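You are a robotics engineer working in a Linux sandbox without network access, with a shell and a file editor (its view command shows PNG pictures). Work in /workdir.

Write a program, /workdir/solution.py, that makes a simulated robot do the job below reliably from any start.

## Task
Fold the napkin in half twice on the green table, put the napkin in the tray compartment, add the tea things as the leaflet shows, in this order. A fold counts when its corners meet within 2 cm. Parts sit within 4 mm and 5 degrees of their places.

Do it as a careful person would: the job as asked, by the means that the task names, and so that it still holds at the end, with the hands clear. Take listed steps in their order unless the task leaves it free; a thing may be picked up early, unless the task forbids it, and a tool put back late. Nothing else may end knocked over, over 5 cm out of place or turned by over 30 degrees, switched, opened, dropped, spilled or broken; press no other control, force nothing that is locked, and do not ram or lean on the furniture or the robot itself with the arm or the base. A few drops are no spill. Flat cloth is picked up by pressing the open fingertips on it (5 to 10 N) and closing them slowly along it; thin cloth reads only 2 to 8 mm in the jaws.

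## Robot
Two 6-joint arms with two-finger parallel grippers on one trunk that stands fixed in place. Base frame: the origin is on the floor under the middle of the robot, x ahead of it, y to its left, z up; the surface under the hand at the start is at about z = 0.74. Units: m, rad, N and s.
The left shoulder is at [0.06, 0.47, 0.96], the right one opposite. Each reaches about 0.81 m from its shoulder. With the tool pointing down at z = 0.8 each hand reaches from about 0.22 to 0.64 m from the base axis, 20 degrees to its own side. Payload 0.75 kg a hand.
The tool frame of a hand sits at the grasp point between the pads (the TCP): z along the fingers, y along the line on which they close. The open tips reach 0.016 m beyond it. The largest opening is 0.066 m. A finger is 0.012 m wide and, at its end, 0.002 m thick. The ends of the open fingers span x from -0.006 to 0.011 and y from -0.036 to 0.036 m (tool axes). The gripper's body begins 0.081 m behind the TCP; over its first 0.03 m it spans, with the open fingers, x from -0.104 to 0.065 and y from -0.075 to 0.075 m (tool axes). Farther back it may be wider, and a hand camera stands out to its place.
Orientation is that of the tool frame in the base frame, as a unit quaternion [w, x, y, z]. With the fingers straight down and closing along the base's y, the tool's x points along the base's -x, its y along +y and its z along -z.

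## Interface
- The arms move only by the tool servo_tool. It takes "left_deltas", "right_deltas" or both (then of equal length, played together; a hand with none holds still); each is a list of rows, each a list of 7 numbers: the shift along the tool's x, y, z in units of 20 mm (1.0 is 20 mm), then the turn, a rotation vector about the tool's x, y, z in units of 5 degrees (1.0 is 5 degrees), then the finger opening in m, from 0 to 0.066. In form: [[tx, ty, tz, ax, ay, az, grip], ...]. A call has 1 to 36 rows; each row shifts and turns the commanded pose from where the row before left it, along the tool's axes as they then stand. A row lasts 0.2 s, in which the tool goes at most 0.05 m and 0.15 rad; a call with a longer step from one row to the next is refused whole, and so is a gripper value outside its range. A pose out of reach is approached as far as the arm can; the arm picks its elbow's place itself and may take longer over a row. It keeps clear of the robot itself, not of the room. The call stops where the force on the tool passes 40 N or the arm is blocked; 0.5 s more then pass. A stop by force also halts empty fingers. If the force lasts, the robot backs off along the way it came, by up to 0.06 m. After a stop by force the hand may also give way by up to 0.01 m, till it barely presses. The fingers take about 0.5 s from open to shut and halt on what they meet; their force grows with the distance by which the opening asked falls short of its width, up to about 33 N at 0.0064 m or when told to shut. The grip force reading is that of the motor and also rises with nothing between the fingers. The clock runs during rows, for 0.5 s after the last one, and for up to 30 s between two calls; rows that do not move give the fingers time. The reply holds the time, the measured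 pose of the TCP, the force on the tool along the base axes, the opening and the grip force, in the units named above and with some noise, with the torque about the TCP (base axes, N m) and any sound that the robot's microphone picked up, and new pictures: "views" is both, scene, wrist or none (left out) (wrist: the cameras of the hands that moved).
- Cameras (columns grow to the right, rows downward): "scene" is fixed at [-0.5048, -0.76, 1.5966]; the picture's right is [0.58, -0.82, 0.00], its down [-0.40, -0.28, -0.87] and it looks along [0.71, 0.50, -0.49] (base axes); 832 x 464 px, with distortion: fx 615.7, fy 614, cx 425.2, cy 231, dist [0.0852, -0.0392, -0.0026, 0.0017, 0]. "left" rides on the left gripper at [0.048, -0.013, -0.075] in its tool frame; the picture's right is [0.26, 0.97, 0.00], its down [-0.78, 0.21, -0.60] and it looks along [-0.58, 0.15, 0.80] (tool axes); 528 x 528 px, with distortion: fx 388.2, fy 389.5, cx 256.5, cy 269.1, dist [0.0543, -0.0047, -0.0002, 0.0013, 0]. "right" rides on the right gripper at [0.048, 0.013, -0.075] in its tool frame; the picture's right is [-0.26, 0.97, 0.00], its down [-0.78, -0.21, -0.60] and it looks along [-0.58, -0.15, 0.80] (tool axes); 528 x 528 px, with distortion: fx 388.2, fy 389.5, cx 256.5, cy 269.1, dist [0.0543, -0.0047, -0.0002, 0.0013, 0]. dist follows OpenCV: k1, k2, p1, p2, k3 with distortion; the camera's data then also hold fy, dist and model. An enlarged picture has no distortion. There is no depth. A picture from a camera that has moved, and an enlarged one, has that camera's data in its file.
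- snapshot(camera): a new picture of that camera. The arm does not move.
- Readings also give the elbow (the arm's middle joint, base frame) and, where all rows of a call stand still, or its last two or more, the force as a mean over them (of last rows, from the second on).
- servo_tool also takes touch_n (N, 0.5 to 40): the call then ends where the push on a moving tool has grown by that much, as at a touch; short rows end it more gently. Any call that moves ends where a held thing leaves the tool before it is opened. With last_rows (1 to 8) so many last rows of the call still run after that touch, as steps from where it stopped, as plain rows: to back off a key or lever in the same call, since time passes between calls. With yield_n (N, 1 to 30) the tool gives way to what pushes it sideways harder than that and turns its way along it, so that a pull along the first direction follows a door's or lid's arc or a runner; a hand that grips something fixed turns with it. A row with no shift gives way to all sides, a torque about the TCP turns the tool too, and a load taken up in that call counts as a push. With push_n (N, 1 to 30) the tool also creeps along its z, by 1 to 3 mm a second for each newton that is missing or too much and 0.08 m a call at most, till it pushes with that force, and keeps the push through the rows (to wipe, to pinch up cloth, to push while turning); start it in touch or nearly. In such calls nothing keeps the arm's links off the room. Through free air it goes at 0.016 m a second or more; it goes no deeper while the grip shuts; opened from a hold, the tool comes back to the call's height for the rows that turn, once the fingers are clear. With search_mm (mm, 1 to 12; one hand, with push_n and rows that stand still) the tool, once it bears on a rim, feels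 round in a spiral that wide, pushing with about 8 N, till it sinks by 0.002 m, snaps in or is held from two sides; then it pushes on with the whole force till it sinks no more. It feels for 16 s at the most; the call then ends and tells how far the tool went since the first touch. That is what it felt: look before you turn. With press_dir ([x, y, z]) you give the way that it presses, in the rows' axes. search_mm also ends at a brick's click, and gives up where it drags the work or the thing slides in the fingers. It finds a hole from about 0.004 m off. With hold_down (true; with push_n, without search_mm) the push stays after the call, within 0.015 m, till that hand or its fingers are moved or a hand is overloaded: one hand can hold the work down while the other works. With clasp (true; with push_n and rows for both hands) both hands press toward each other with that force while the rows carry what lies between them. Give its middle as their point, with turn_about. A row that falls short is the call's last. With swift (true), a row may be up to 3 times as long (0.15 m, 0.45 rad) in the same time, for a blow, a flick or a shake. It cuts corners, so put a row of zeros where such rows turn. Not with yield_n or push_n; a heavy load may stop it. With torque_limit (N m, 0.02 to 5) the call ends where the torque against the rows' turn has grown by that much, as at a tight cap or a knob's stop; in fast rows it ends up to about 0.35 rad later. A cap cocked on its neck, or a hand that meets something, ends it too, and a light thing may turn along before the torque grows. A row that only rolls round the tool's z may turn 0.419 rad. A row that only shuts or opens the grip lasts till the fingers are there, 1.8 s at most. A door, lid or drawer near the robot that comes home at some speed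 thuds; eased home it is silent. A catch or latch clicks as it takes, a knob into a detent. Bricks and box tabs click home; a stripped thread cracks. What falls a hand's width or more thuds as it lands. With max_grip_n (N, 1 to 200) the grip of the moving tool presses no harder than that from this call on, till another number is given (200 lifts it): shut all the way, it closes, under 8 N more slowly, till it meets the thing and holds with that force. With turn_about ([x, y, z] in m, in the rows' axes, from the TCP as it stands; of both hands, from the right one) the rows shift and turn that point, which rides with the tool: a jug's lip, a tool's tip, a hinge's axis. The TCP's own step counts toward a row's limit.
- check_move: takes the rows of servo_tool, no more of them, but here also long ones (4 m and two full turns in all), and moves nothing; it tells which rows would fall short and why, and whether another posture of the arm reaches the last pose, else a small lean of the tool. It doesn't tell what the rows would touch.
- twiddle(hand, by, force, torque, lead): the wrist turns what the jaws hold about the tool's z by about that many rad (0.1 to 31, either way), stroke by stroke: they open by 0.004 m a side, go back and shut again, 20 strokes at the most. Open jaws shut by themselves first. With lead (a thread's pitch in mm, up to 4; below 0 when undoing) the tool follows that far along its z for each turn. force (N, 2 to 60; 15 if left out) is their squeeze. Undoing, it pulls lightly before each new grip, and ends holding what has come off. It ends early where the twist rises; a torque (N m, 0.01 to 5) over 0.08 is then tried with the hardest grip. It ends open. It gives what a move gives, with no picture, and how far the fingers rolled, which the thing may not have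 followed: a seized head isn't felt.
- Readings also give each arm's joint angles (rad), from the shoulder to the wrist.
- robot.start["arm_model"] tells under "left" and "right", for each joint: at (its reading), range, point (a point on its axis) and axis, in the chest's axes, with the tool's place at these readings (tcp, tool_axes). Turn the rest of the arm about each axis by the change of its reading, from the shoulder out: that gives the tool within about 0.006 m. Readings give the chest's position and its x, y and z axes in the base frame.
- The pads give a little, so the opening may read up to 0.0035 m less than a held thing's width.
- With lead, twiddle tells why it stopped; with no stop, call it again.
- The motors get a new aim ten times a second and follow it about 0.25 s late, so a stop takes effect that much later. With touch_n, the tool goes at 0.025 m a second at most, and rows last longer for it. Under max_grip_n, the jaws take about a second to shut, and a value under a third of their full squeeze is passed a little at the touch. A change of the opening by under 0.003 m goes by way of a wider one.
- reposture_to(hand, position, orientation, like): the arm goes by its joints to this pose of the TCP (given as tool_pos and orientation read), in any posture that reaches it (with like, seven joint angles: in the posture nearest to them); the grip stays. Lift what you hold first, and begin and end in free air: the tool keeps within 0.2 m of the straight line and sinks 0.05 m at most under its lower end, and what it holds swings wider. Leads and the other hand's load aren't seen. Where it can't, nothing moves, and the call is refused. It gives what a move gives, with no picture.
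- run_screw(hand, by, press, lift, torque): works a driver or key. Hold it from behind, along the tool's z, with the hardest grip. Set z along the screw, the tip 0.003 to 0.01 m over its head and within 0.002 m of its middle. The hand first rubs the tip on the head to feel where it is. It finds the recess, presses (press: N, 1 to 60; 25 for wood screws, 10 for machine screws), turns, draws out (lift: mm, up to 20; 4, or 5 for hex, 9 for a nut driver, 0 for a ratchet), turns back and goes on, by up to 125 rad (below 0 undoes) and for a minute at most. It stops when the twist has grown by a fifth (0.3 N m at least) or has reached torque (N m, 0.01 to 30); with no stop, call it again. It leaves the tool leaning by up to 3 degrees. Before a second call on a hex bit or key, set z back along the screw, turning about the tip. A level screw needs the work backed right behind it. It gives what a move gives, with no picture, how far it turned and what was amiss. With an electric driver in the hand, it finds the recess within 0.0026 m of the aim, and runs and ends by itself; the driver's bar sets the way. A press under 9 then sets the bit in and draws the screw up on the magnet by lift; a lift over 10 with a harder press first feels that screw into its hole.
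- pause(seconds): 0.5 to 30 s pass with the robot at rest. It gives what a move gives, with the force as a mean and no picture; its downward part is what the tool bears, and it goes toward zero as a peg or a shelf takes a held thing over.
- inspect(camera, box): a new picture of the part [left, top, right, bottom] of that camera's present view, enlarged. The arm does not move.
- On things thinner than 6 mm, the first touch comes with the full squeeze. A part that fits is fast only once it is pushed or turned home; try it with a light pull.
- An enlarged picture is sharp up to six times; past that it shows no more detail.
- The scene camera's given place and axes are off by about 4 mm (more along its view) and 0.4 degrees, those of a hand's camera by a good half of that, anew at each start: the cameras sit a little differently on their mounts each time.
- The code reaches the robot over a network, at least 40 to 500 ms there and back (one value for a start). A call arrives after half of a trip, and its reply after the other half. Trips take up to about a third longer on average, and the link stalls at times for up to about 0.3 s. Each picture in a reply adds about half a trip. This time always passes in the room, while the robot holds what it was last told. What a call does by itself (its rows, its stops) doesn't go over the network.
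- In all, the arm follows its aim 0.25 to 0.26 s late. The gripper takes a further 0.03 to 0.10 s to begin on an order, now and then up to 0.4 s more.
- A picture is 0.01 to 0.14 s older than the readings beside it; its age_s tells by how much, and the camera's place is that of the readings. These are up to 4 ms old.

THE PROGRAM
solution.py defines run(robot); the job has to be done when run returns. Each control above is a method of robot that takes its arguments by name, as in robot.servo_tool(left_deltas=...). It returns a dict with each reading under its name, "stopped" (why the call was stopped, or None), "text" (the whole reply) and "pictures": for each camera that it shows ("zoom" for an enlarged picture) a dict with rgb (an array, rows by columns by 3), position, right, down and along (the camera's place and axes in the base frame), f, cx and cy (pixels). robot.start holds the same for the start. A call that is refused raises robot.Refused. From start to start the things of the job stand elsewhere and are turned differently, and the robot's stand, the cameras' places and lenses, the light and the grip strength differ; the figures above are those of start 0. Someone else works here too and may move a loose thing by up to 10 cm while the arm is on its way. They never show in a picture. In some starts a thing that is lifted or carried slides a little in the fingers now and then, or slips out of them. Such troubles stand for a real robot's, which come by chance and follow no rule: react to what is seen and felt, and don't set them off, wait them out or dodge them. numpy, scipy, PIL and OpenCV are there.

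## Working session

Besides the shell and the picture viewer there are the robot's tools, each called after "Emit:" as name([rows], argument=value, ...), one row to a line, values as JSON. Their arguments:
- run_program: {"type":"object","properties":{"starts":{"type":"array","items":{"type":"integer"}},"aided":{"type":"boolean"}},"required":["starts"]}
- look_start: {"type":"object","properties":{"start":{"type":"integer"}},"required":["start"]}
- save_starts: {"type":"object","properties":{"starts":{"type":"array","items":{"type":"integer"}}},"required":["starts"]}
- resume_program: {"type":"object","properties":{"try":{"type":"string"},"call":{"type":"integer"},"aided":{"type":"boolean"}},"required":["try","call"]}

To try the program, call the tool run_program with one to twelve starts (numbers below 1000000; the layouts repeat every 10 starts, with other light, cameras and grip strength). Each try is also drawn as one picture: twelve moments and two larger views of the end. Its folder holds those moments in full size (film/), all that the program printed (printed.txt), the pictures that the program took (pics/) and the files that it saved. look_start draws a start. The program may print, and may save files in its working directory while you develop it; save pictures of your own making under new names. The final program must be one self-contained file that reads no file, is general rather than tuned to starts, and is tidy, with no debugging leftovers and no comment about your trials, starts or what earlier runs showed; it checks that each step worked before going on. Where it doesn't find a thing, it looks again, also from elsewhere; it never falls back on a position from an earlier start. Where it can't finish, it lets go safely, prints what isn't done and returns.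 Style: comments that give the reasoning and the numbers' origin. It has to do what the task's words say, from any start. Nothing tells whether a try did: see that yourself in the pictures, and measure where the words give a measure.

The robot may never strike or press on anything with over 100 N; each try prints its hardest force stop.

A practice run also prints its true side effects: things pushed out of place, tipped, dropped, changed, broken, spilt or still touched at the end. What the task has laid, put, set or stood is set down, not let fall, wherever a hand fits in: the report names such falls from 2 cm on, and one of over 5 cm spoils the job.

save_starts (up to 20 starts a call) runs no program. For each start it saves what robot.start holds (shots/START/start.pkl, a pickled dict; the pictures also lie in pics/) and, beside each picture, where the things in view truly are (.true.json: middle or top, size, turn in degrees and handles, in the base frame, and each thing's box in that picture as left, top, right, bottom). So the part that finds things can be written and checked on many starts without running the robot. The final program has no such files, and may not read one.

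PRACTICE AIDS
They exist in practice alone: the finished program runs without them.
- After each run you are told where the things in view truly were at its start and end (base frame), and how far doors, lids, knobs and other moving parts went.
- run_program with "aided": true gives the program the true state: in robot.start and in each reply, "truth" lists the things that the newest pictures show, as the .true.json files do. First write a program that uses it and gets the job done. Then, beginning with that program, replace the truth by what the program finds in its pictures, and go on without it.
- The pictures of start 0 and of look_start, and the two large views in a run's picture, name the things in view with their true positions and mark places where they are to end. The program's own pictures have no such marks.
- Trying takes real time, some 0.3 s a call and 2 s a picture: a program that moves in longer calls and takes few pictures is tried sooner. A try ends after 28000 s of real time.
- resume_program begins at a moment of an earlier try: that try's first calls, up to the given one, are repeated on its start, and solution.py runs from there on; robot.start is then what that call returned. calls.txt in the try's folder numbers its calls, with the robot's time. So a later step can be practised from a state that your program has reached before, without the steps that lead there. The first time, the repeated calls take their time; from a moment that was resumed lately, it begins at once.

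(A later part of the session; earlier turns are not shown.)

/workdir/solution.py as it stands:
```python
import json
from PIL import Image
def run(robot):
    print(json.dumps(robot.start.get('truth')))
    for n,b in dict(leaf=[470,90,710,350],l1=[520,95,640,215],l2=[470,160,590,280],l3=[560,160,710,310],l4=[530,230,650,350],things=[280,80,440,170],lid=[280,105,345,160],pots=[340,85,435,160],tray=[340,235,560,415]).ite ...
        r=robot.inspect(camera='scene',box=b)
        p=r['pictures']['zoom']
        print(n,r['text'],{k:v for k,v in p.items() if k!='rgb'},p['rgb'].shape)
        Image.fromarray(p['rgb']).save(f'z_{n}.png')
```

```bash
cd /workdir; ls -R runs/002_start8 | head -60; head -c 2500 runs/002_start8/printed.txt; cd runs/002_start8; python3 -c "
from PIL import Image
import glob
W=Image.new('RGB',(832*2,461*2))
for n,i in enumerate(['l1','l2','l3','l4']):
    W.paste(Image.open(glob.glob(f'**/z_{i}.png',recursive=True)[0]),((n%2)*832,(n//2)*461))
W.save('/tmp/a.png')
for n,i in enumerate(['things','lid','pots','tray']):
    W.paste(Image.open(glob.glob(f'**/z_{i}.png',recursive=True)[0]),((n%2)*832,(n//2)*461))
W.save('/tmp/b.png')
"
```

```text
runs/002_start8:
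calls.txt
film
film.png
pics
printed.txt
solution.py
z_l1.png
z_l2.png
z_l3.png
z_l4.png
z_leaf.png
z_lid.png
z_pots.png
z_things.png
z_tray.png

runs/002_start8/film:
00_0s.png
01_0s.png
02_0s.png
03_5s.png
04_5s.png
05_5s.png
06_5s.png
07_5s.png
08_5s.png
09_5s.png
10_5s.png
11_5s.png

runs/002_start8/pics:
000_left.json
000_left.png
000_right.json
000_right.png
000_scene.json
000_scene.png
001_zoom.json
001_zoom.png
002_zoom.json
002_zoom.png
003_zoom.json
003_zoom.png
004_zoom.json
004_zoom.png
005_zoom.json
005_zoom.png
006_zoom.json
006_zoom.png
007_zoom.json
007_zoom.png
008_zoom.json
008_zoom.png
009_zoom.json
009_zoom.png
[{"name": "napkin", "centre": [0.524, 0.04, 0.74], "corners": [[0.373, -0.128, 0.74], [0.692, -0.112, 0.74], [0.675, 0.208, 0.74], [0.356, 0.191, 0.74]], "top_z": 0.74, "own_corners": [[0.356, 0.191, 0.74], [0.373, -0.128, 0.74], [0.692, -0.112, 0.74], [0.675, 0.208, 0.74]], "lies_open": 1.0}, {"name": "green table", "top": [0.664, 0.0, 0.74], "size": [1.29, 0.71], "yaw": -90.0}, {"name": "tray compartment", "top": [0.468, -0.315, 0.746], "size": [0.234, 0.228], "yaw": -90.0}, {"name": "pink tea beaker", "centre": [0.713, 0.334, 0.785], "size": [0.06, 0.06, 0.09], "yaw": -111.0, "tilt": 0, "foot_top_z": [0.74, 0.83]}, {"name": "steel tea strainer", "centre": [0.618, 0.33, 0.773], "size": [0.058, 0.058, 0.066], "yaw": -75.0, "tilt": 0, "foot_top_z": [0.74, 0.806]}, {"name": "panda lid", "centre": [0.391, 0.447, 0.759], "size": [0.06, 0.06, 0.039], "yaw": -68.0, "tilt": 0, "foot_top_z": [0.74, 0.779]}, {"name": "green tea caddy", "centre": [0.643, 0.245, 0.771], "size": [0.051, 0.051, 0.063], "yaw": -85.0, "tilt": 0, "foot_top_z": [0.74, 0.803]}, {"name": "yellow sugar pot", "centre": [0.53, 0.33, 0.766], "size": [0.048, 0.048, 0.052], "yaw": -115.0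, "tilt": 0, "foot_top_z": [0.74, 0.792]}, {"name": "yellow sugar lid", "centre": [0.438, 0.332, 0.755], "size": [0.048, 0.048, 0.03], "yaw": -86.0, "tilt": 0, "foot_top_z": [0.74, 0.77]}]
leaf 1.78 times; it has an f, cx and cy of its own {'position': array([ 0.2948, -0.727 ,  1.5491]), 'right': array([ 0.9208, -0.39  ,  0.    ]), 'down': array([-0.2909, -0.6869, -0.6659]), 'along': array([ 0.2597,  0.6132, -0.746 ]), 'f': 798.6, 'cx': 130.1, 'cy': 249.1, 'age_s': 0.024} (461, 832, 3)
l1 3.87 times; it has an f, cx and cy of its own {'position': array([ 0.2948, -0.727 ,  1.5491]), 'right': array([ 0.9208, -0.39  ,  0.    ]), 'down': array([-0.2909, -0.6869, -0.6659]), 'along': array([ 0.2597,  0.6132, -0.746 ]), 'f': 1735.3, 'cx': -173.2, 'cy': 520.6, 'age_s': 0.038} (461, 832, 3)
l2 3.84 times; it has an f, cx and cy of its own {'position': array([ 0.2948, -0.727 ,  1.5491]), 'right': array([ 0.9208, -0.39  ,  0.    ]), 'down': array([-0.2909, -0.6869, -0.6659]), 'along': array([ 0.2597,  0.6132, -0.746 ]), 'f': 1721.4, 'cx': 17.6, 'cy': 272.0, 'age_s': 0.032} (461, 832, 3)
l3 3.10 times; it has an f, cx and cy of its own {'position': array([ 0.2948, -0.727 ,  1.5491]), 'right': array([ 0.9208, -0.39  ,  0.    ]), 'down': array([-0.2909, -0.6869, -0.6659]), 'along': array([ 0.2597,  0.6132, -0.746 ]), 'f': 1386.
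```

View /tmp/a.png

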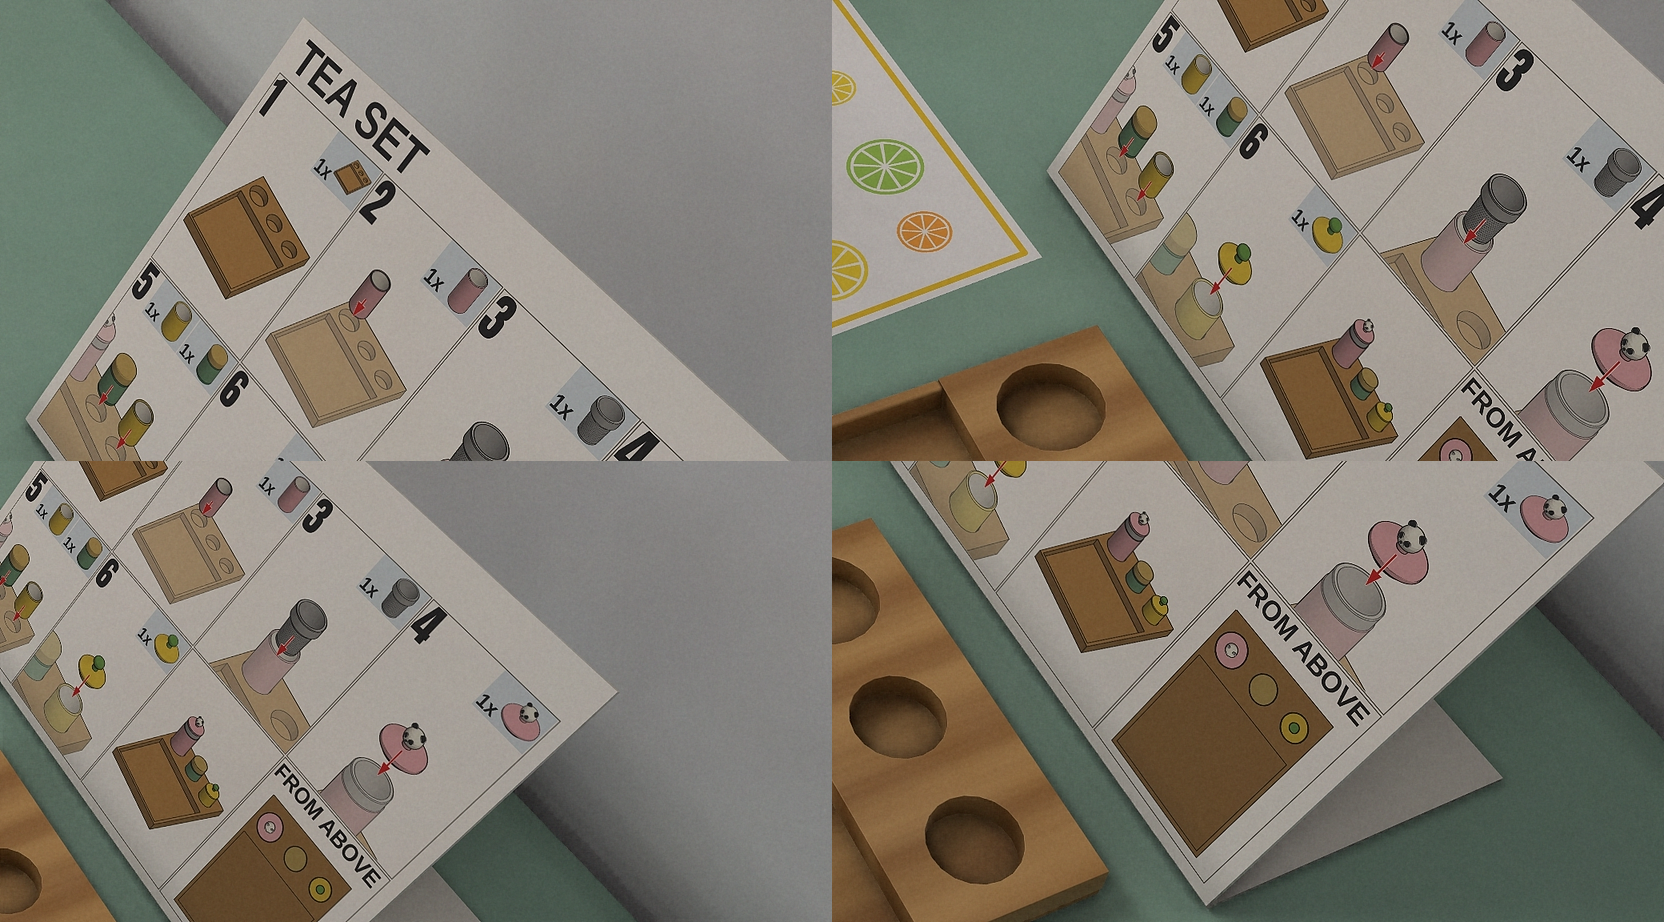

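View /tmp/b.png

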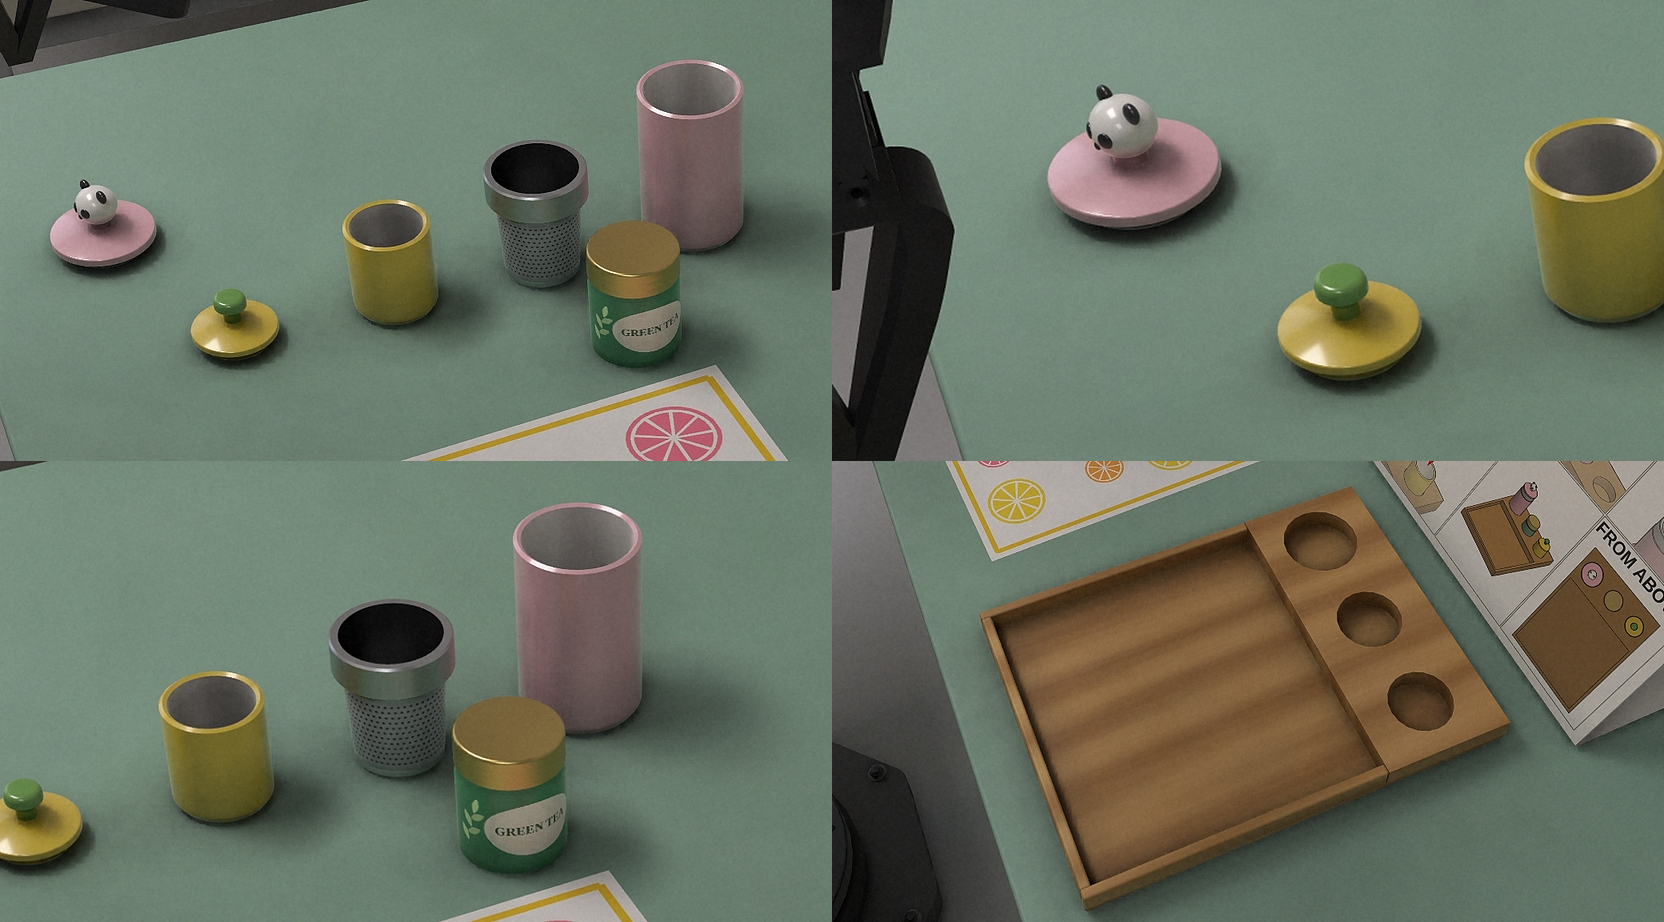

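```bash
mkdir -p /workdir/dev; cd /workdir; cat > dev/lib0.py <<'E'
import numpy as np, pickle, cv2, time
from scipy.spatial.transform import Rotation as Rot
np.set_printoptions(precision=4,suppress=True,linewidth=200)
SH={'left':np.array([0.06,0.47,0.96]),'right':np.array([0.06,-0.47,0.96])}
def qmat(q): return Rot.from_quat([q[1],q[2],q[3],q[0]]).as_matrix()
def rv(v): return Rot.from_rotvec(v).as_matrix()
def lg(R): return Rot.from_matrix(R).as_rotvec()
DOWN=np.diag([-1.,1,-1])
def ori(yaw,tilt=0):
    return rv([0,0,np.radians(yaw)])@rv([0,-np.radians(tilt),0])@DOWN
def azim(h,p): return np.degrees(np.arctan2(p[1]-SH[h][1],p[0]-SH[h][0]))
class B:
    def __init__(s,robot):
        s.r=robot; s.last=robot.start; s.log=[]
        s.cmd={h:[np.array(s.last[h+'_tool_pos']),qmat(s.last[h+'_orientation'])] for h in SH}
        s.g={h:0.066 if s.last[h+'_grip_width']>0.06 else 0 for h in SH}
    def pose(s,h): return np.array(s.last[h+'_tool_pos']),qmat(s.last[h+'_orientation'])
    def sync(s,h): s.cmd[h]=list(s.pose(h))
    def play(s,paths,**kw):
        n=len(next(iter(paths.values())))
        for i in range(0,n,36):
            a={}
            for h,P in paths.items():
                rows=[]
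                for p,R,g in P[i:i+36]:
                    p0,R0=s.cmd[h]
                    rows.append([*map(float,R0.T@(p-p0)/0.02),*map(float,np.degrees(lg(R0.T@R))/5),float(g)])
                    s.cmd[h]=[p,R]; s.g[h]=g
                a[h+'_deltas']=rows
            r=s.r.servo_tool(**a,**kw); s.last={**s.last,**r}
            if r['stopped']: print('STOP',r['stopped']); break
        return r
    def go(s,T,step=0.04,ang=0.12,rest=1,**kw):
        n=1
        for h,(p,R,*g) in T.items():
            n=max(n,int(np.ceil(np.linalg.norm(np.array(p)-s.cmd[h][0])/step)),int(np.ceil(np.linalg.norm(lg(s.cmd[h][1].T@R))/ang)))
        paths={}
        for h,(p,R,*g) in T.items():
            p0,R0=s.cmd[h]; w=lg(R0.T@R); g=g[0] if g else s.g[h]
            paths[h]=[(p0+(np.array(p)-p0)*min(1,k/n),R0@rv(w*min(1,k/n)),g) for k in range(1,n+1+rest)]
        return s.play(paths,**kw)
    def rec(s,tag,r):
        s.log.append(dict(tag=tag,r=dict(r),last={k:v for k,v in s.last.items() if k!='pictures'},cmd={h:[c.copy() for c in s.cmd[h]] for h in SH}))
    def show(s,tag,h):
        p,R=s.pose(h)
        print(tag,h,'t',s.last['clock'],'cmd',s.cmd[h][0],'err mm',((p-s.cmd[h][0])*1e3).round(1),'deg',np.degrees(lg(R@s.cmd[h][1].T)).round(2),'F',s.last[h+'_force'],'w',s.last[h+'_grip_width'],s.last[h+'_grip_force'])
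    def save(s): pickle.dump(s.log,open('log.pkl','wb'))
E
cat > dev/e1.py <<'E'
def run(robot):
    b=B(robot); b.rec('start',robot.start)
    t0=time.time()
    for k in range(3):
        r=b.go({h:b.cmd[h] for h in SH}); 
        for h in SH: b.show('zero',h)
    print(r['text'])
    rng=np.random.default_rng(0)
    park={'left':([0.3,0.45,1.05],ori(0)),'right':([0.3,-0.45,1.05],ori(0))}
    b.go(park)
    for h,sg in (('left',1),('right',-1)):
        for (x,y,z,yaw,tilt) in [(0.3,0.15,1.0,-45,0),(0.3,0.15,0.88,-45,0),(0.35,0.05,0.95,-10,0),(0.42,0.1,0.85,-45,0),(0.47,0.2,0.95,-90,0),(0.55,0.2,0.9,-130,0),(0.4,0.15,0.86,-45,20),(0.4,0.15,0.95,-45,-15),(0.3,0.0,0.9,20,0),(0.3,0.15,1.0,-45,0),(0.28,0.25,0.95,-50,5),(0.3,0.15,1.0,-45,0)]:
            r=b.go({h:([x,y*sg+(0 if sg>0 else 0.02),z],ori(yaw*sg,tilt))},rest=2,views='wrist'); b.show('p',h); b.rec(h,r)
        b.go({h:park[h]})
    b.rec('scene',robot.snapshot(camera='scene'))
    for (x,y,z,yaw,tilt) in [(0.35,-0.3,1.0,15,-10),(0.48,-0.3,0.9,15,0),(0.55,-0.3,0.86,15,-10)]:
        r=b.go({'right':([x,y,z],ori(yaw,tilt))},rest=2,views='wrist'); b.show('p','right'); b.rec('tray',r)
    b.save(); print(time.time()-t0)
E
cat dev/lib0.py dev/e1.py > solution.py
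```

```text
(no output)
```

Emit:
run_program(starts=[0,1,2], aided=true)

```text
start 0: the program ran to its end; ended at 84 s after 34 calls; force stops 0; side effects: none; picture: runs/003_start0/film.png
truly, at the start (base frame, m): napkin middle [0.474, 0.04, 0.74], its own corners [[0.306, 0.191, 0.74], [0.323, -0.128, 0.74], [0.642, -0.111, 0.74], [0.625, 0.208, 0.74]], 100% lying open; green table top [0.614, 0.0, 0.74], turned -90.0 degrees; tray compartment top [0.418, -0.315, 0.746], turned -90.0 degrees; pink tea beaker middle [0.647, 0.395, 0.785], turned -105.0 degrees; steel tea strainer middle [0.472, 0.388, 0.773], turned -102.0 degrees; panda lid middle [0.336, 0.434, 0.759], turned -76.0 degrees; green tea caddy middle [0.578, 0.282, 0.771], turned -62.0 degrees; yellow sugar pot middle [0.427, 0.282, 0.766], turned -114.0 degrees; yellow sugar lid middle [0.343, 0.269, 0.755], turned -60.0 degrees; bamboo tea tray middle [0.466, -0.315, 0.752], turned -90.0 degrees
truly, at the end (base frame, m): napkin middle [0.474, 0.04, 0.74], its own corners [[0.306, 0.191, 0.74], [0.323, -0.128, 0.74], [0.642, -0.111, 0.74], [0.625, 0.208, 0.74]], 100% lying open; green table top [0.614, 0.0, 0.74], turned -90.0 degrees; pink tea beaker middle [0.647, 0.395, 0.785], turned -105.0 degrees; steel tea strainer middle [0.472, 0.388, 0.773], turned -102.0 degrees; panda lid middle [0.336, 0.434, 0.759], turned -76.0 degrees; green tea caddy middle [0.578, 0.282, 0.771], turned -62.0 degrees; yellow sugar pot middle [0.427, 0.282, 0.766], turned -114.0 degrees; yellow sugar lid middle [0.343, 0.269, 0.755], turned -60.0 degrees; bamboo tea tray middle [0.466, -0.315, 0.752], turned -90.0 degrees; tea tray leaflet middle [0.797, -0.343, 0.873],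 turned -104.0 degrees
 w 0.066 0.0
p left t 25.5 cmd [0.4  0.15 0.86] err mm [ 1.3  0.7 -9.5] deg [ 1.11  0.96 -0.16] F [10.2, -6.7, -3.8] w 0.066 0.1
p left t 28.0 cmd [0.4  0.15 0.95] err mm [0.7 0.7 1.6] deg [-0.07 -0.17 -0.07] F [-12.1, 10.9, -2.5] w 0.066 0.0
p left t 31.3 cmd [0.3 0.  0.9] err mm [1.5 1.9 0. ] deg [ 0.49 -0.15 -0.19] F [-7.0, 14.7, -0.5] w 0.066 0.1
p left t 34.6 cmd [0.3  0.15 1.  ] err mm [ 2.1 -3.9 -8.6] deg [ 0.92  0.12 -0.03] F [7.1, -10.2, 0.1] w 0.066 0.1
p left t 36.6 cmd [0.28 0.25 0.95] err mm [ 2.8 -1.5 -4.5] deg [0.88 0.42 0.06] F [7.0, -8.6, 0.6] w 0.066 0.0
p left t 38.5 cmd [0.3  0.15 1.  ] err mm [0.8 1.3 0.6] deg [-0.01 -0.62 -0.03] F [-6.1, 9.5, -3.1] w 0.066 0.1
p right t 44.2 cmd [ 0.3  -0.13  1.  ] err mm [-2.6 -0.5  3.6] deg [ 0.54 -0.4  -0.48] F [-7.5, -11.1, -5.4] w 0.066 0.0
p right t 46.2 cmd [ 0.3  -0.13  0.88] err mm [1.1 2.8 9.1] deg [ 0.92 -0.73 -0.33] F [0.8, 2.3, 5.4] w 0.066 0.0
p right t 48.7 cmd [ 0.35 -0.03  0.95] err mm [ 1.4 -0.5  5.3] deg [ 0.27 -0.44 -0.13] F [-12.4, -17.5, -4.8] w 0.066 0.2
p right t 51.3 cmd [ 0.42 -0.08  0.85] err mm [1.8 1.7 8.9] deg [ 0.71 -0.82 -0.33] F [1.5, 3.6, 5.1] w 0.066 0.0
p right t 54.0 cmd [ 0.47 -0.18  0.95] err mm [ -3.    0.9 -18.3] deg [-0.97  1.78 -0.49] F [-0.3, -0.7, -7.3] w 0.066 0.1
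p right t 56.5 cmd [ 0.55 -0.18  0.9 ] err mm [-1.3  1.   3.5] deg [ 0.62 -0.03 -0.16] F [-10.9, -5.8, -0.6] w 0.066 0.1
p right t 60.5 cmd [ 0.4  -0.13  0.86] err mm [  0.5  -0.5 -10.6] deg [-0.95  0.93  0.02] F [11.3, 9.1, -3.9] w 0.066 0.1
p right t 63.0 cmd [ 0.4  -0.13  0.95] err mm [-0.4  1.   4.3] deg [ 0.59 -0.2   0.13] F [-14.9, -14.6, -4.8] w 0.066 0.1
p right t 66.3 cmd [0.3  0.02 0.9 ] err mm [ 1.4 -3.1  4. ] deg [-0.15 -0.21 -0.04] F [-9.0, -17.3, -1.2] w 0.066 0.1
p right t 69.7 cmd [ 0.3  -0.13  1.  ] err mm [ 0.2  3.1 -8.5] deg [-0.72 -0.05 -0.08] F [7.7, 13.2, 0.7] w 0.066 0.1
p right t 71.6 cmd [ 0.28 -0.23  0.95] err mm [ 0.5  2.2 -3. ] deg [-0.37  0.4  -0.05] F [9.8, 8.9, 1.0] w 0.066 0.1
p right t 73.5 cmd [ 0.3  -0.13  1.  ] err mm [ 0.  -0.9  5.7] deg [ 0.41 -0.7   0.03] F [-9.2, -11.0, -4.9] w 0.066 0.0
p right t 79.0 cmd [ 0.35 -0.3   1.  ] err mm [-1.6 -1.7  2.3] deg [ 0.68 -0.54 -0.17] F [-9.6, -6.4, -5.3] w 0.066 0.2
p right t 81.4 cmd [ 0.48 -0.3   0.9 ] err mm [-3.9  1.7  4.6] deg [0.65 0.32 0.06] F [-12.1, -4.3, 0.0] w 0.066 0.1
p right t 83.3 cmd [ 0.55 -0.3   0.86] err mm [-1.9  4.5  3.1] deg [ 0.66 -0.31 -0.06] F [-20.4, -6.7, -1.5] w 0.066 0.1
98.40780138969421

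start 1: the program ran to its end; ended at 79 s after 34 calls; force stops 0; side effects: none; picture: runs/003_start1/film.png
truly, at the start (base frame, m): napkin middle [0.474, 0.04, 0.74], its own corners [[0.306, 0.191, 0.74], [0.323, -0.128, 0.74], [0.642, -0.111, 0.74], [0.625, 0.208, 0.74]], 100% lying open; green table top [0.614, 0.0, 0.74], turned -90.0 degrees; tray compartment top [0.418, -0.315, 0.746], turned -90.0 degrees; pink tea beaker middle [0.69, 0.318, 0.785], turned -56.0 degrees; steel tea strainer middle [0.537, 0.449, 0.773], turned -92.0 degrees; panda lid middle [0.315, 0.407, 0.759], turned -72.0 degrees; green tea caddy middle [0.692, 0.176, 0.771], turned -94.0 degrees; yellow sugar pot middle [0.556, 0.322, 0.766], turned -77.0 degrees; yellow sugar lid middle [0.475, 0.318, 0.755], turned -106.0 degrees
truly, at the end (base frame, m): napkin middle [0.474, 0.04, 0.74], its own corners [[0.306, 0.191, 0.74], [0.323, -0.128, 0.74], [0.642, -0.111, 0.74], [0.625, 0.208, 0.74]], 100% lying open; green table top [0.614, 0.0, 0.74], turned -90.0 degrees; tray compartment top [0.418, -0.315, 0.746], turned -90.0 degrees; pink tea beaker middle [0.69, 0.318, 0.785], turned -56.0 degrees; steel tea strainer middle [0.537, 0.449, 0.773], turned -92.0 degrees; panda lid middle [0.315, 0.407, 0.759], turned -72.0 degrees; green tea caddy middle [0.692, 0.176, 0.771], turned -94.0 degrees; yellow sugar pot middle [0.556, 0.322, 0.766], turned -77.0 degrees; yellow sugar lid middle [0.475, 0.318, 0.755], turned -106.0 degrees; bamboo tea tray middle [0.466, -0.315, 0.752], turned -90.0 degrees; tea tray leaflet middle [0.83, -0.371, 0.873], turned -87.0 degrees
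] w 0.066 0.1
p left t 24.2 cmd [0.4  0.15 0.86] err mm [-1.3  1.2 -9.1] deg [ 0.94  0.91 -0.07] F [11.2, -9.3, -4.0] w 0.066 0.2
p left t 26.5 cmd [0.4  0.15 0.95] err mm [-0.8  1.2  2.4] deg [-0.26 -0.33 -0.07] F [-14.3, 15.2, -4.0] w 0.066 0.1
p left t 29.7 cmd [0.3 0.  0.9] err mm [2.1 3.1 1.4] deg [ 0.25 -0.07  0.15] F [-8.8, 17.7, -1.2] w 0.066 0.0
p left t 32.9 cmd [0.3  0.15 1.  ] err mm [ 0.8 -3.  -7.3] deg [ 0.79  0.42 -0.03] F [8.6, -12.3, 0.9] w 0.066 0.1
p left t 34.6 cmd [0.28 0.25 0.95] err mm [-1.8 -2.1 -4.4] deg [ 0.68  0.25 -0.09] F [7.3, -9.3, 0.9] w 0.066 0.0
p left t 36.4 cmd [0.3  0.15 1.  ] err mm [-1.3  2.9 -0.5] deg [-0.18 -0.42 -0.03] F [-7.8, 11.3, -4.1] w 0.066 0.1
p right t 41.9 cmd [ 0.3  -0.13  1.  ] err mm [-1.3 -1.3  3.4] deg [ 0.26 -0.02 -0.33] F [-3.9, -6.5, -1.9] w 0.066 0.1
p right t 43.6 cmd [ 0.3  -0.13  0.88] err mm [0.7 2.7 5.2] deg [ 0.99 -0.58 -0.18] F [1.5, 2.9, 5.0] w 0.066 0.0
p right t 46.0 cmd [ 0.35 -0.03  0.95] err mm [-2.4 -3.5  4.4] deg [0.23 0.02 0.1 ] F [-4.6, -8.0, -0.4] w 0.066 0.0
p right t 48.4 cmd [ 0.42 -0.08  0.85] err mm [0.  2.6 8.3] deg [ 0.84 -0.52  0.03] F [3.6, 2.4, 5.0] w 0.066 0.0
p right t 50.9 cmd [ 0.47 -0.18  0.95] err mm [ -2.8   0.7 -18.4] deg [-0.89  2.03  0.  ] F [5.2, 3.8, -4.6] w 0.066 0.1
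p right t 53.3 cmd [ 0.55 -0.18  0.9 ] err mm [-0.9  1.7  2.6] deg [ 0.76  0.28 -0.16] F [-24.5, -13.6, -4.4] w 0.066 0.1
p right t 57.1 cmd [ 0.4  -0.13  0.86] err mm [ -2.3  -2.  -10. ] deg [-0.62  1.31  0.11] F [11.1, 11.7, -4.0] w 0.066 0.0
p right t 59.5 cmd [ 0.4  -0.13  0.95] err mm [-0.8 -1.4  2. ] deg [0.45 0.11 0.01] F [-14.7, -16.6, -5.2] w 0.066 0.0
p right t 62.6 cmd [0.3  0.02 0.9 ] err mm [-0.7 -1.4  4.2] deg [0.02 0.11 0.19] F [-5.2, -12.6, 0.1] w 0.066 0.1
p right t 65.8 cmd [ 0.3  -0.13  1.  ] err mm [ 0.5  1.8 -5.6] deg [-0.69  0.46  0.18] F [8.2, 13.3, 1.5] w 0.066 0.0
p right t 67.6 cmd [ 0.28 -0.23  0.95] err mm [ 0.2 -1.1 -1.7] deg [-0.36  0.66 -0.04] F [8.3, 10.4, 0.8] w 0.066 0.0
p right t 69.4 cmd [ 0.3  -0.13  1.  ] err mm [-1.2 -2.9  2.2] deg [ 0.39 -0.34  0.03] F [-7.8, -11.3, -5.1] w 0.066 0.1
p right t 74.5 cmd [ 0.35 -0.3   1.  ] err mm [-1.9 -4.1  4.8] deg [ 0.77 -0.29 -0.07] F [-9.7, -6.5, -5.3] w 0.066 0.1
p right t 76.6 cmd [ 0.48 -0.3   0.9 ] err mm [-5.1  1.6  1.9] deg [ 0.75  0.45 -0.05] F [-13.8, -4.6, -0.6] w 0.066 0.1
p right t 78.4 cmd [ 0.55 -0.3   0.86] err mm [-0.9  3.   0.6] deg [0.82 0.3  0.04] F [-22.3, -7.2, -1.4] w 0.066 0.1
89.93582487106323

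start 2: the program ran to its end; ended at 83 s after 34 calls; force stops 0; side effects: none; picture: runs/003_start2/film.png
truly, at the start (base frame, m): napkin middle [0.474, 0.04, 0.74], its own corners [[0.306, 0.191, 0.74], [0.323, -0.128, 0.74], [0.642, -0.111, 0.74], [0.625, 0.208, 0.74]], 100% lying open; green table top [0.614, 0.0, 0.74], turned -90.0 degrees; tray compartment top [0.418, -0.315, 0.746], turned -90.0 degrees; pink tea beaker middle [0.648, 0.398, 0.785], turned -102.0 degrees; steel tea strainer middle [0.431, 0.388, 0.773], turned -56.0 degrees; panda lid middle [0.322, 0.419, 0.759], turned -69.0 degrees; green tea caddy middle [0.679, 0.177, 0.771], turned -85.0 degrees; yellow sugar pot middle [0.558, 0.32, 0.766], turned -127.0 degrees; yellow sugar lid middle [0.328, 0.297, 0.755], turned -123.0 degrees; bamboo tea tray middle [0.466, -0.315, 0.752], turned -90.0 degrees
truly, at the end (base frame, m): napkin middle [0.474, 0.04, 0.74], its own corners [[0.306, 0.191, 0.74], [0.323, -0.128, 0.74], [0.642, -0.111, 0.74], [0.625, 0.208, 0.74]], 100% lying open; green table top [0.614, 0.0, 0.74], turned -90.0 degrees; tray compartment top [0.418, -0.315, 0.746], turned -90.0 degrees; pink tea beaker middle [0.648, 0.398, 0.785], turned -102.0 degrees; steel tea strainer middle [0.431, 0.388, 0.773], turned -56.0 degrees; panda lid middle [0.322, 0.419, 0.759], turned -69.0 degrees; green tea caddy middle [0.679, 0.177, 0.771], turned -85.0 degrees; yellow sugar pot middle [0.558, 0.32, 0.766], turned -127.0 degrees; yellow sugar lid middle [0.328, 0.297, 0.755], turned -123.0 degrees; bamboo tea tray middle [0.466, -0.315, 0.752], turned -90.0 degrees; tea tray leaflet middle [0.808, -0.389, 0.873], turned -87.0 degrees
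t t 25.3 cmd [0.4  0.15 0.86] err mm [ 0.6  1.9 -9.8] deg [ 1.09  0.97 -0.05] F [12.5, -8.9, -2.9] w 0.0661 0.1
p left t 27.8 cmd [0.4  0.15 0.95] err mm [1.1 1.4 2.8] deg [-0.26 -0.35  0.08] F [-15.0, 15.1, -5.0] w 0.0661 0.1
p left t 31.1 cmd [0.3 0.  0.9] err mm [0.6 2.3 1.3] deg [ 0.21 -0.54 -0.3 ] F [-4.9, 10.0, 1.2] w 0.0661 0.2
p left t 34.5 cmd [0.3  0.15 1.  ] err mm [ 1.5 -4.3 -9. ] deg [1.26 0.35 0.08] F [9.0, -12.7, 0.9] w 0.0661 0.1
p left t 36.4 cmd [0.28 0.25 0.95] err mm [-0.3 -2.  -3.6] deg [ 0.73  0.36 -0.09] F [8.1, -9.9, 1.1] w 0.0661 0.2
p left t 38.3 cmd [0.3  0.15 1.  ] err mm [0.2 1.8 2.8] deg [ 0.04 -0.51 -0.03] F [-7.8, 11.4, -5.6] w 0.0661 0.0
p right t 44.0 cmd [ 0.3  -0.13  1.  ] err mm [ 1.4 -4.8  3.8] deg [ 0.39 -0.34 -0.33] F [-6.4, -9.3, -5.1] w 0.0661 0.0
p right t 46.0 cmd [ 0.3  -0.13  0.88] err mm [ 2.1 -0.2  8.9] deg [ 0.73 -0.57  0.03] F [1.5, 2.3, 4.3] w 0.0661 0.1
p right t 48.5 cmd [ 0.35 -0.03  0.95] err mm [ 1.3 -1.4  4.2] deg [ 0.38 -0.43  0.1 ] F [-9.1, -15.7, -4.9] w 0.0661 0.0
p right t 51.0 cmd [ 0.42 -0.08  0.85] err mm [1.6 1.7 7.7] deg [ 0.64 -0.35 -0.08] F [1.5, 1.6, 3.8] w 0.0661 0.1
p right t 53.7 cmd [ 0.47 -0.18  0.95] err mm [ -2.   -0.5 -16.6] deg [-0.65  1.46 -0.  ] F [0.1, 0.3, -5.8] w 0.0661 0.1
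p right t 56.3 cmd [ 0.55 -0.18  0.9 ] err mm [-0.5  1.1  3.3] deg [ 0.46 -0.09 -0.05] F [-21.1, -11.6, -3.0] w 0.0661 0.0
p right t 60.2 cmd [ 0.4  -0.13  0.86] err mm [ 0.1 -0.6 -8.4] deg [-0.48  0.98  0.13] F [9.8, 8.3, -3.9] w 0.0661 0.0
p right t 62.7 cmd [ 0.4  -0.13  0.95] err mm [-0.9 -1.2  3.1] deg [ 0.43 -0.14  0.03] F [-13.8, -13.1, -4.3] w 0.0661 0.1
p right t 66.0 cmd [0.3  0.02 0.9 ] err mm [ 1.6 -1.7  5.2] deg [-0.02 -0.11 -0.04] F [-8.7, -17.1, -1.6] w 0.0661 0.0
p right t 69.4 cmd [ 0.3  -0.13  1.  ] err mm [ 1.   3.2 -5.9] deg [-0.51  0.04 -0.23] F [6.9, 11.7, 1.0] w 0.0661 0.0
p right t 71.3 cmd [ 0.28 -0.23  0.95] err mm [ 0.   1.6 -1.8] deg [-0.27  0.19  0.1 ] F [7.0, 8.3, 0.4] w 0.0661 0.1
p right t 73.2 cmd [ 0.3  -0.13  1.  ] err mm [-0.6 -1.6  2.1] deg [ 0.47 -0.55 -0.08] F [-6.8, -10.9, -4.7] w 0.0661 0.0
p right t 78.8 cmd [ 0.35 -0.3   1.  ] err mm [-1.  -2.7  4.1] deg [ 0.44 -0.34  0.08] F [-8.7, -4.8, -4.1] w 0.0661 0.1
p right t 81.1 cmd [ 0.48 -0.3   0.9 ] err mm [-3.7  3.7  3.7] deg [0.78 0.22 0.06] F [-10.6, -4.0, -1.0] w 0.0661 0.1
p right t 83.0 cmd [ 0.55 -0.3   0.86] err mm [-1.1  5.4  3. ] deg [ 0.56 -0.32  0.07] F [-17.9, -6.5, -0.3] w 0.0661 0.0
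92.31051993370056
```

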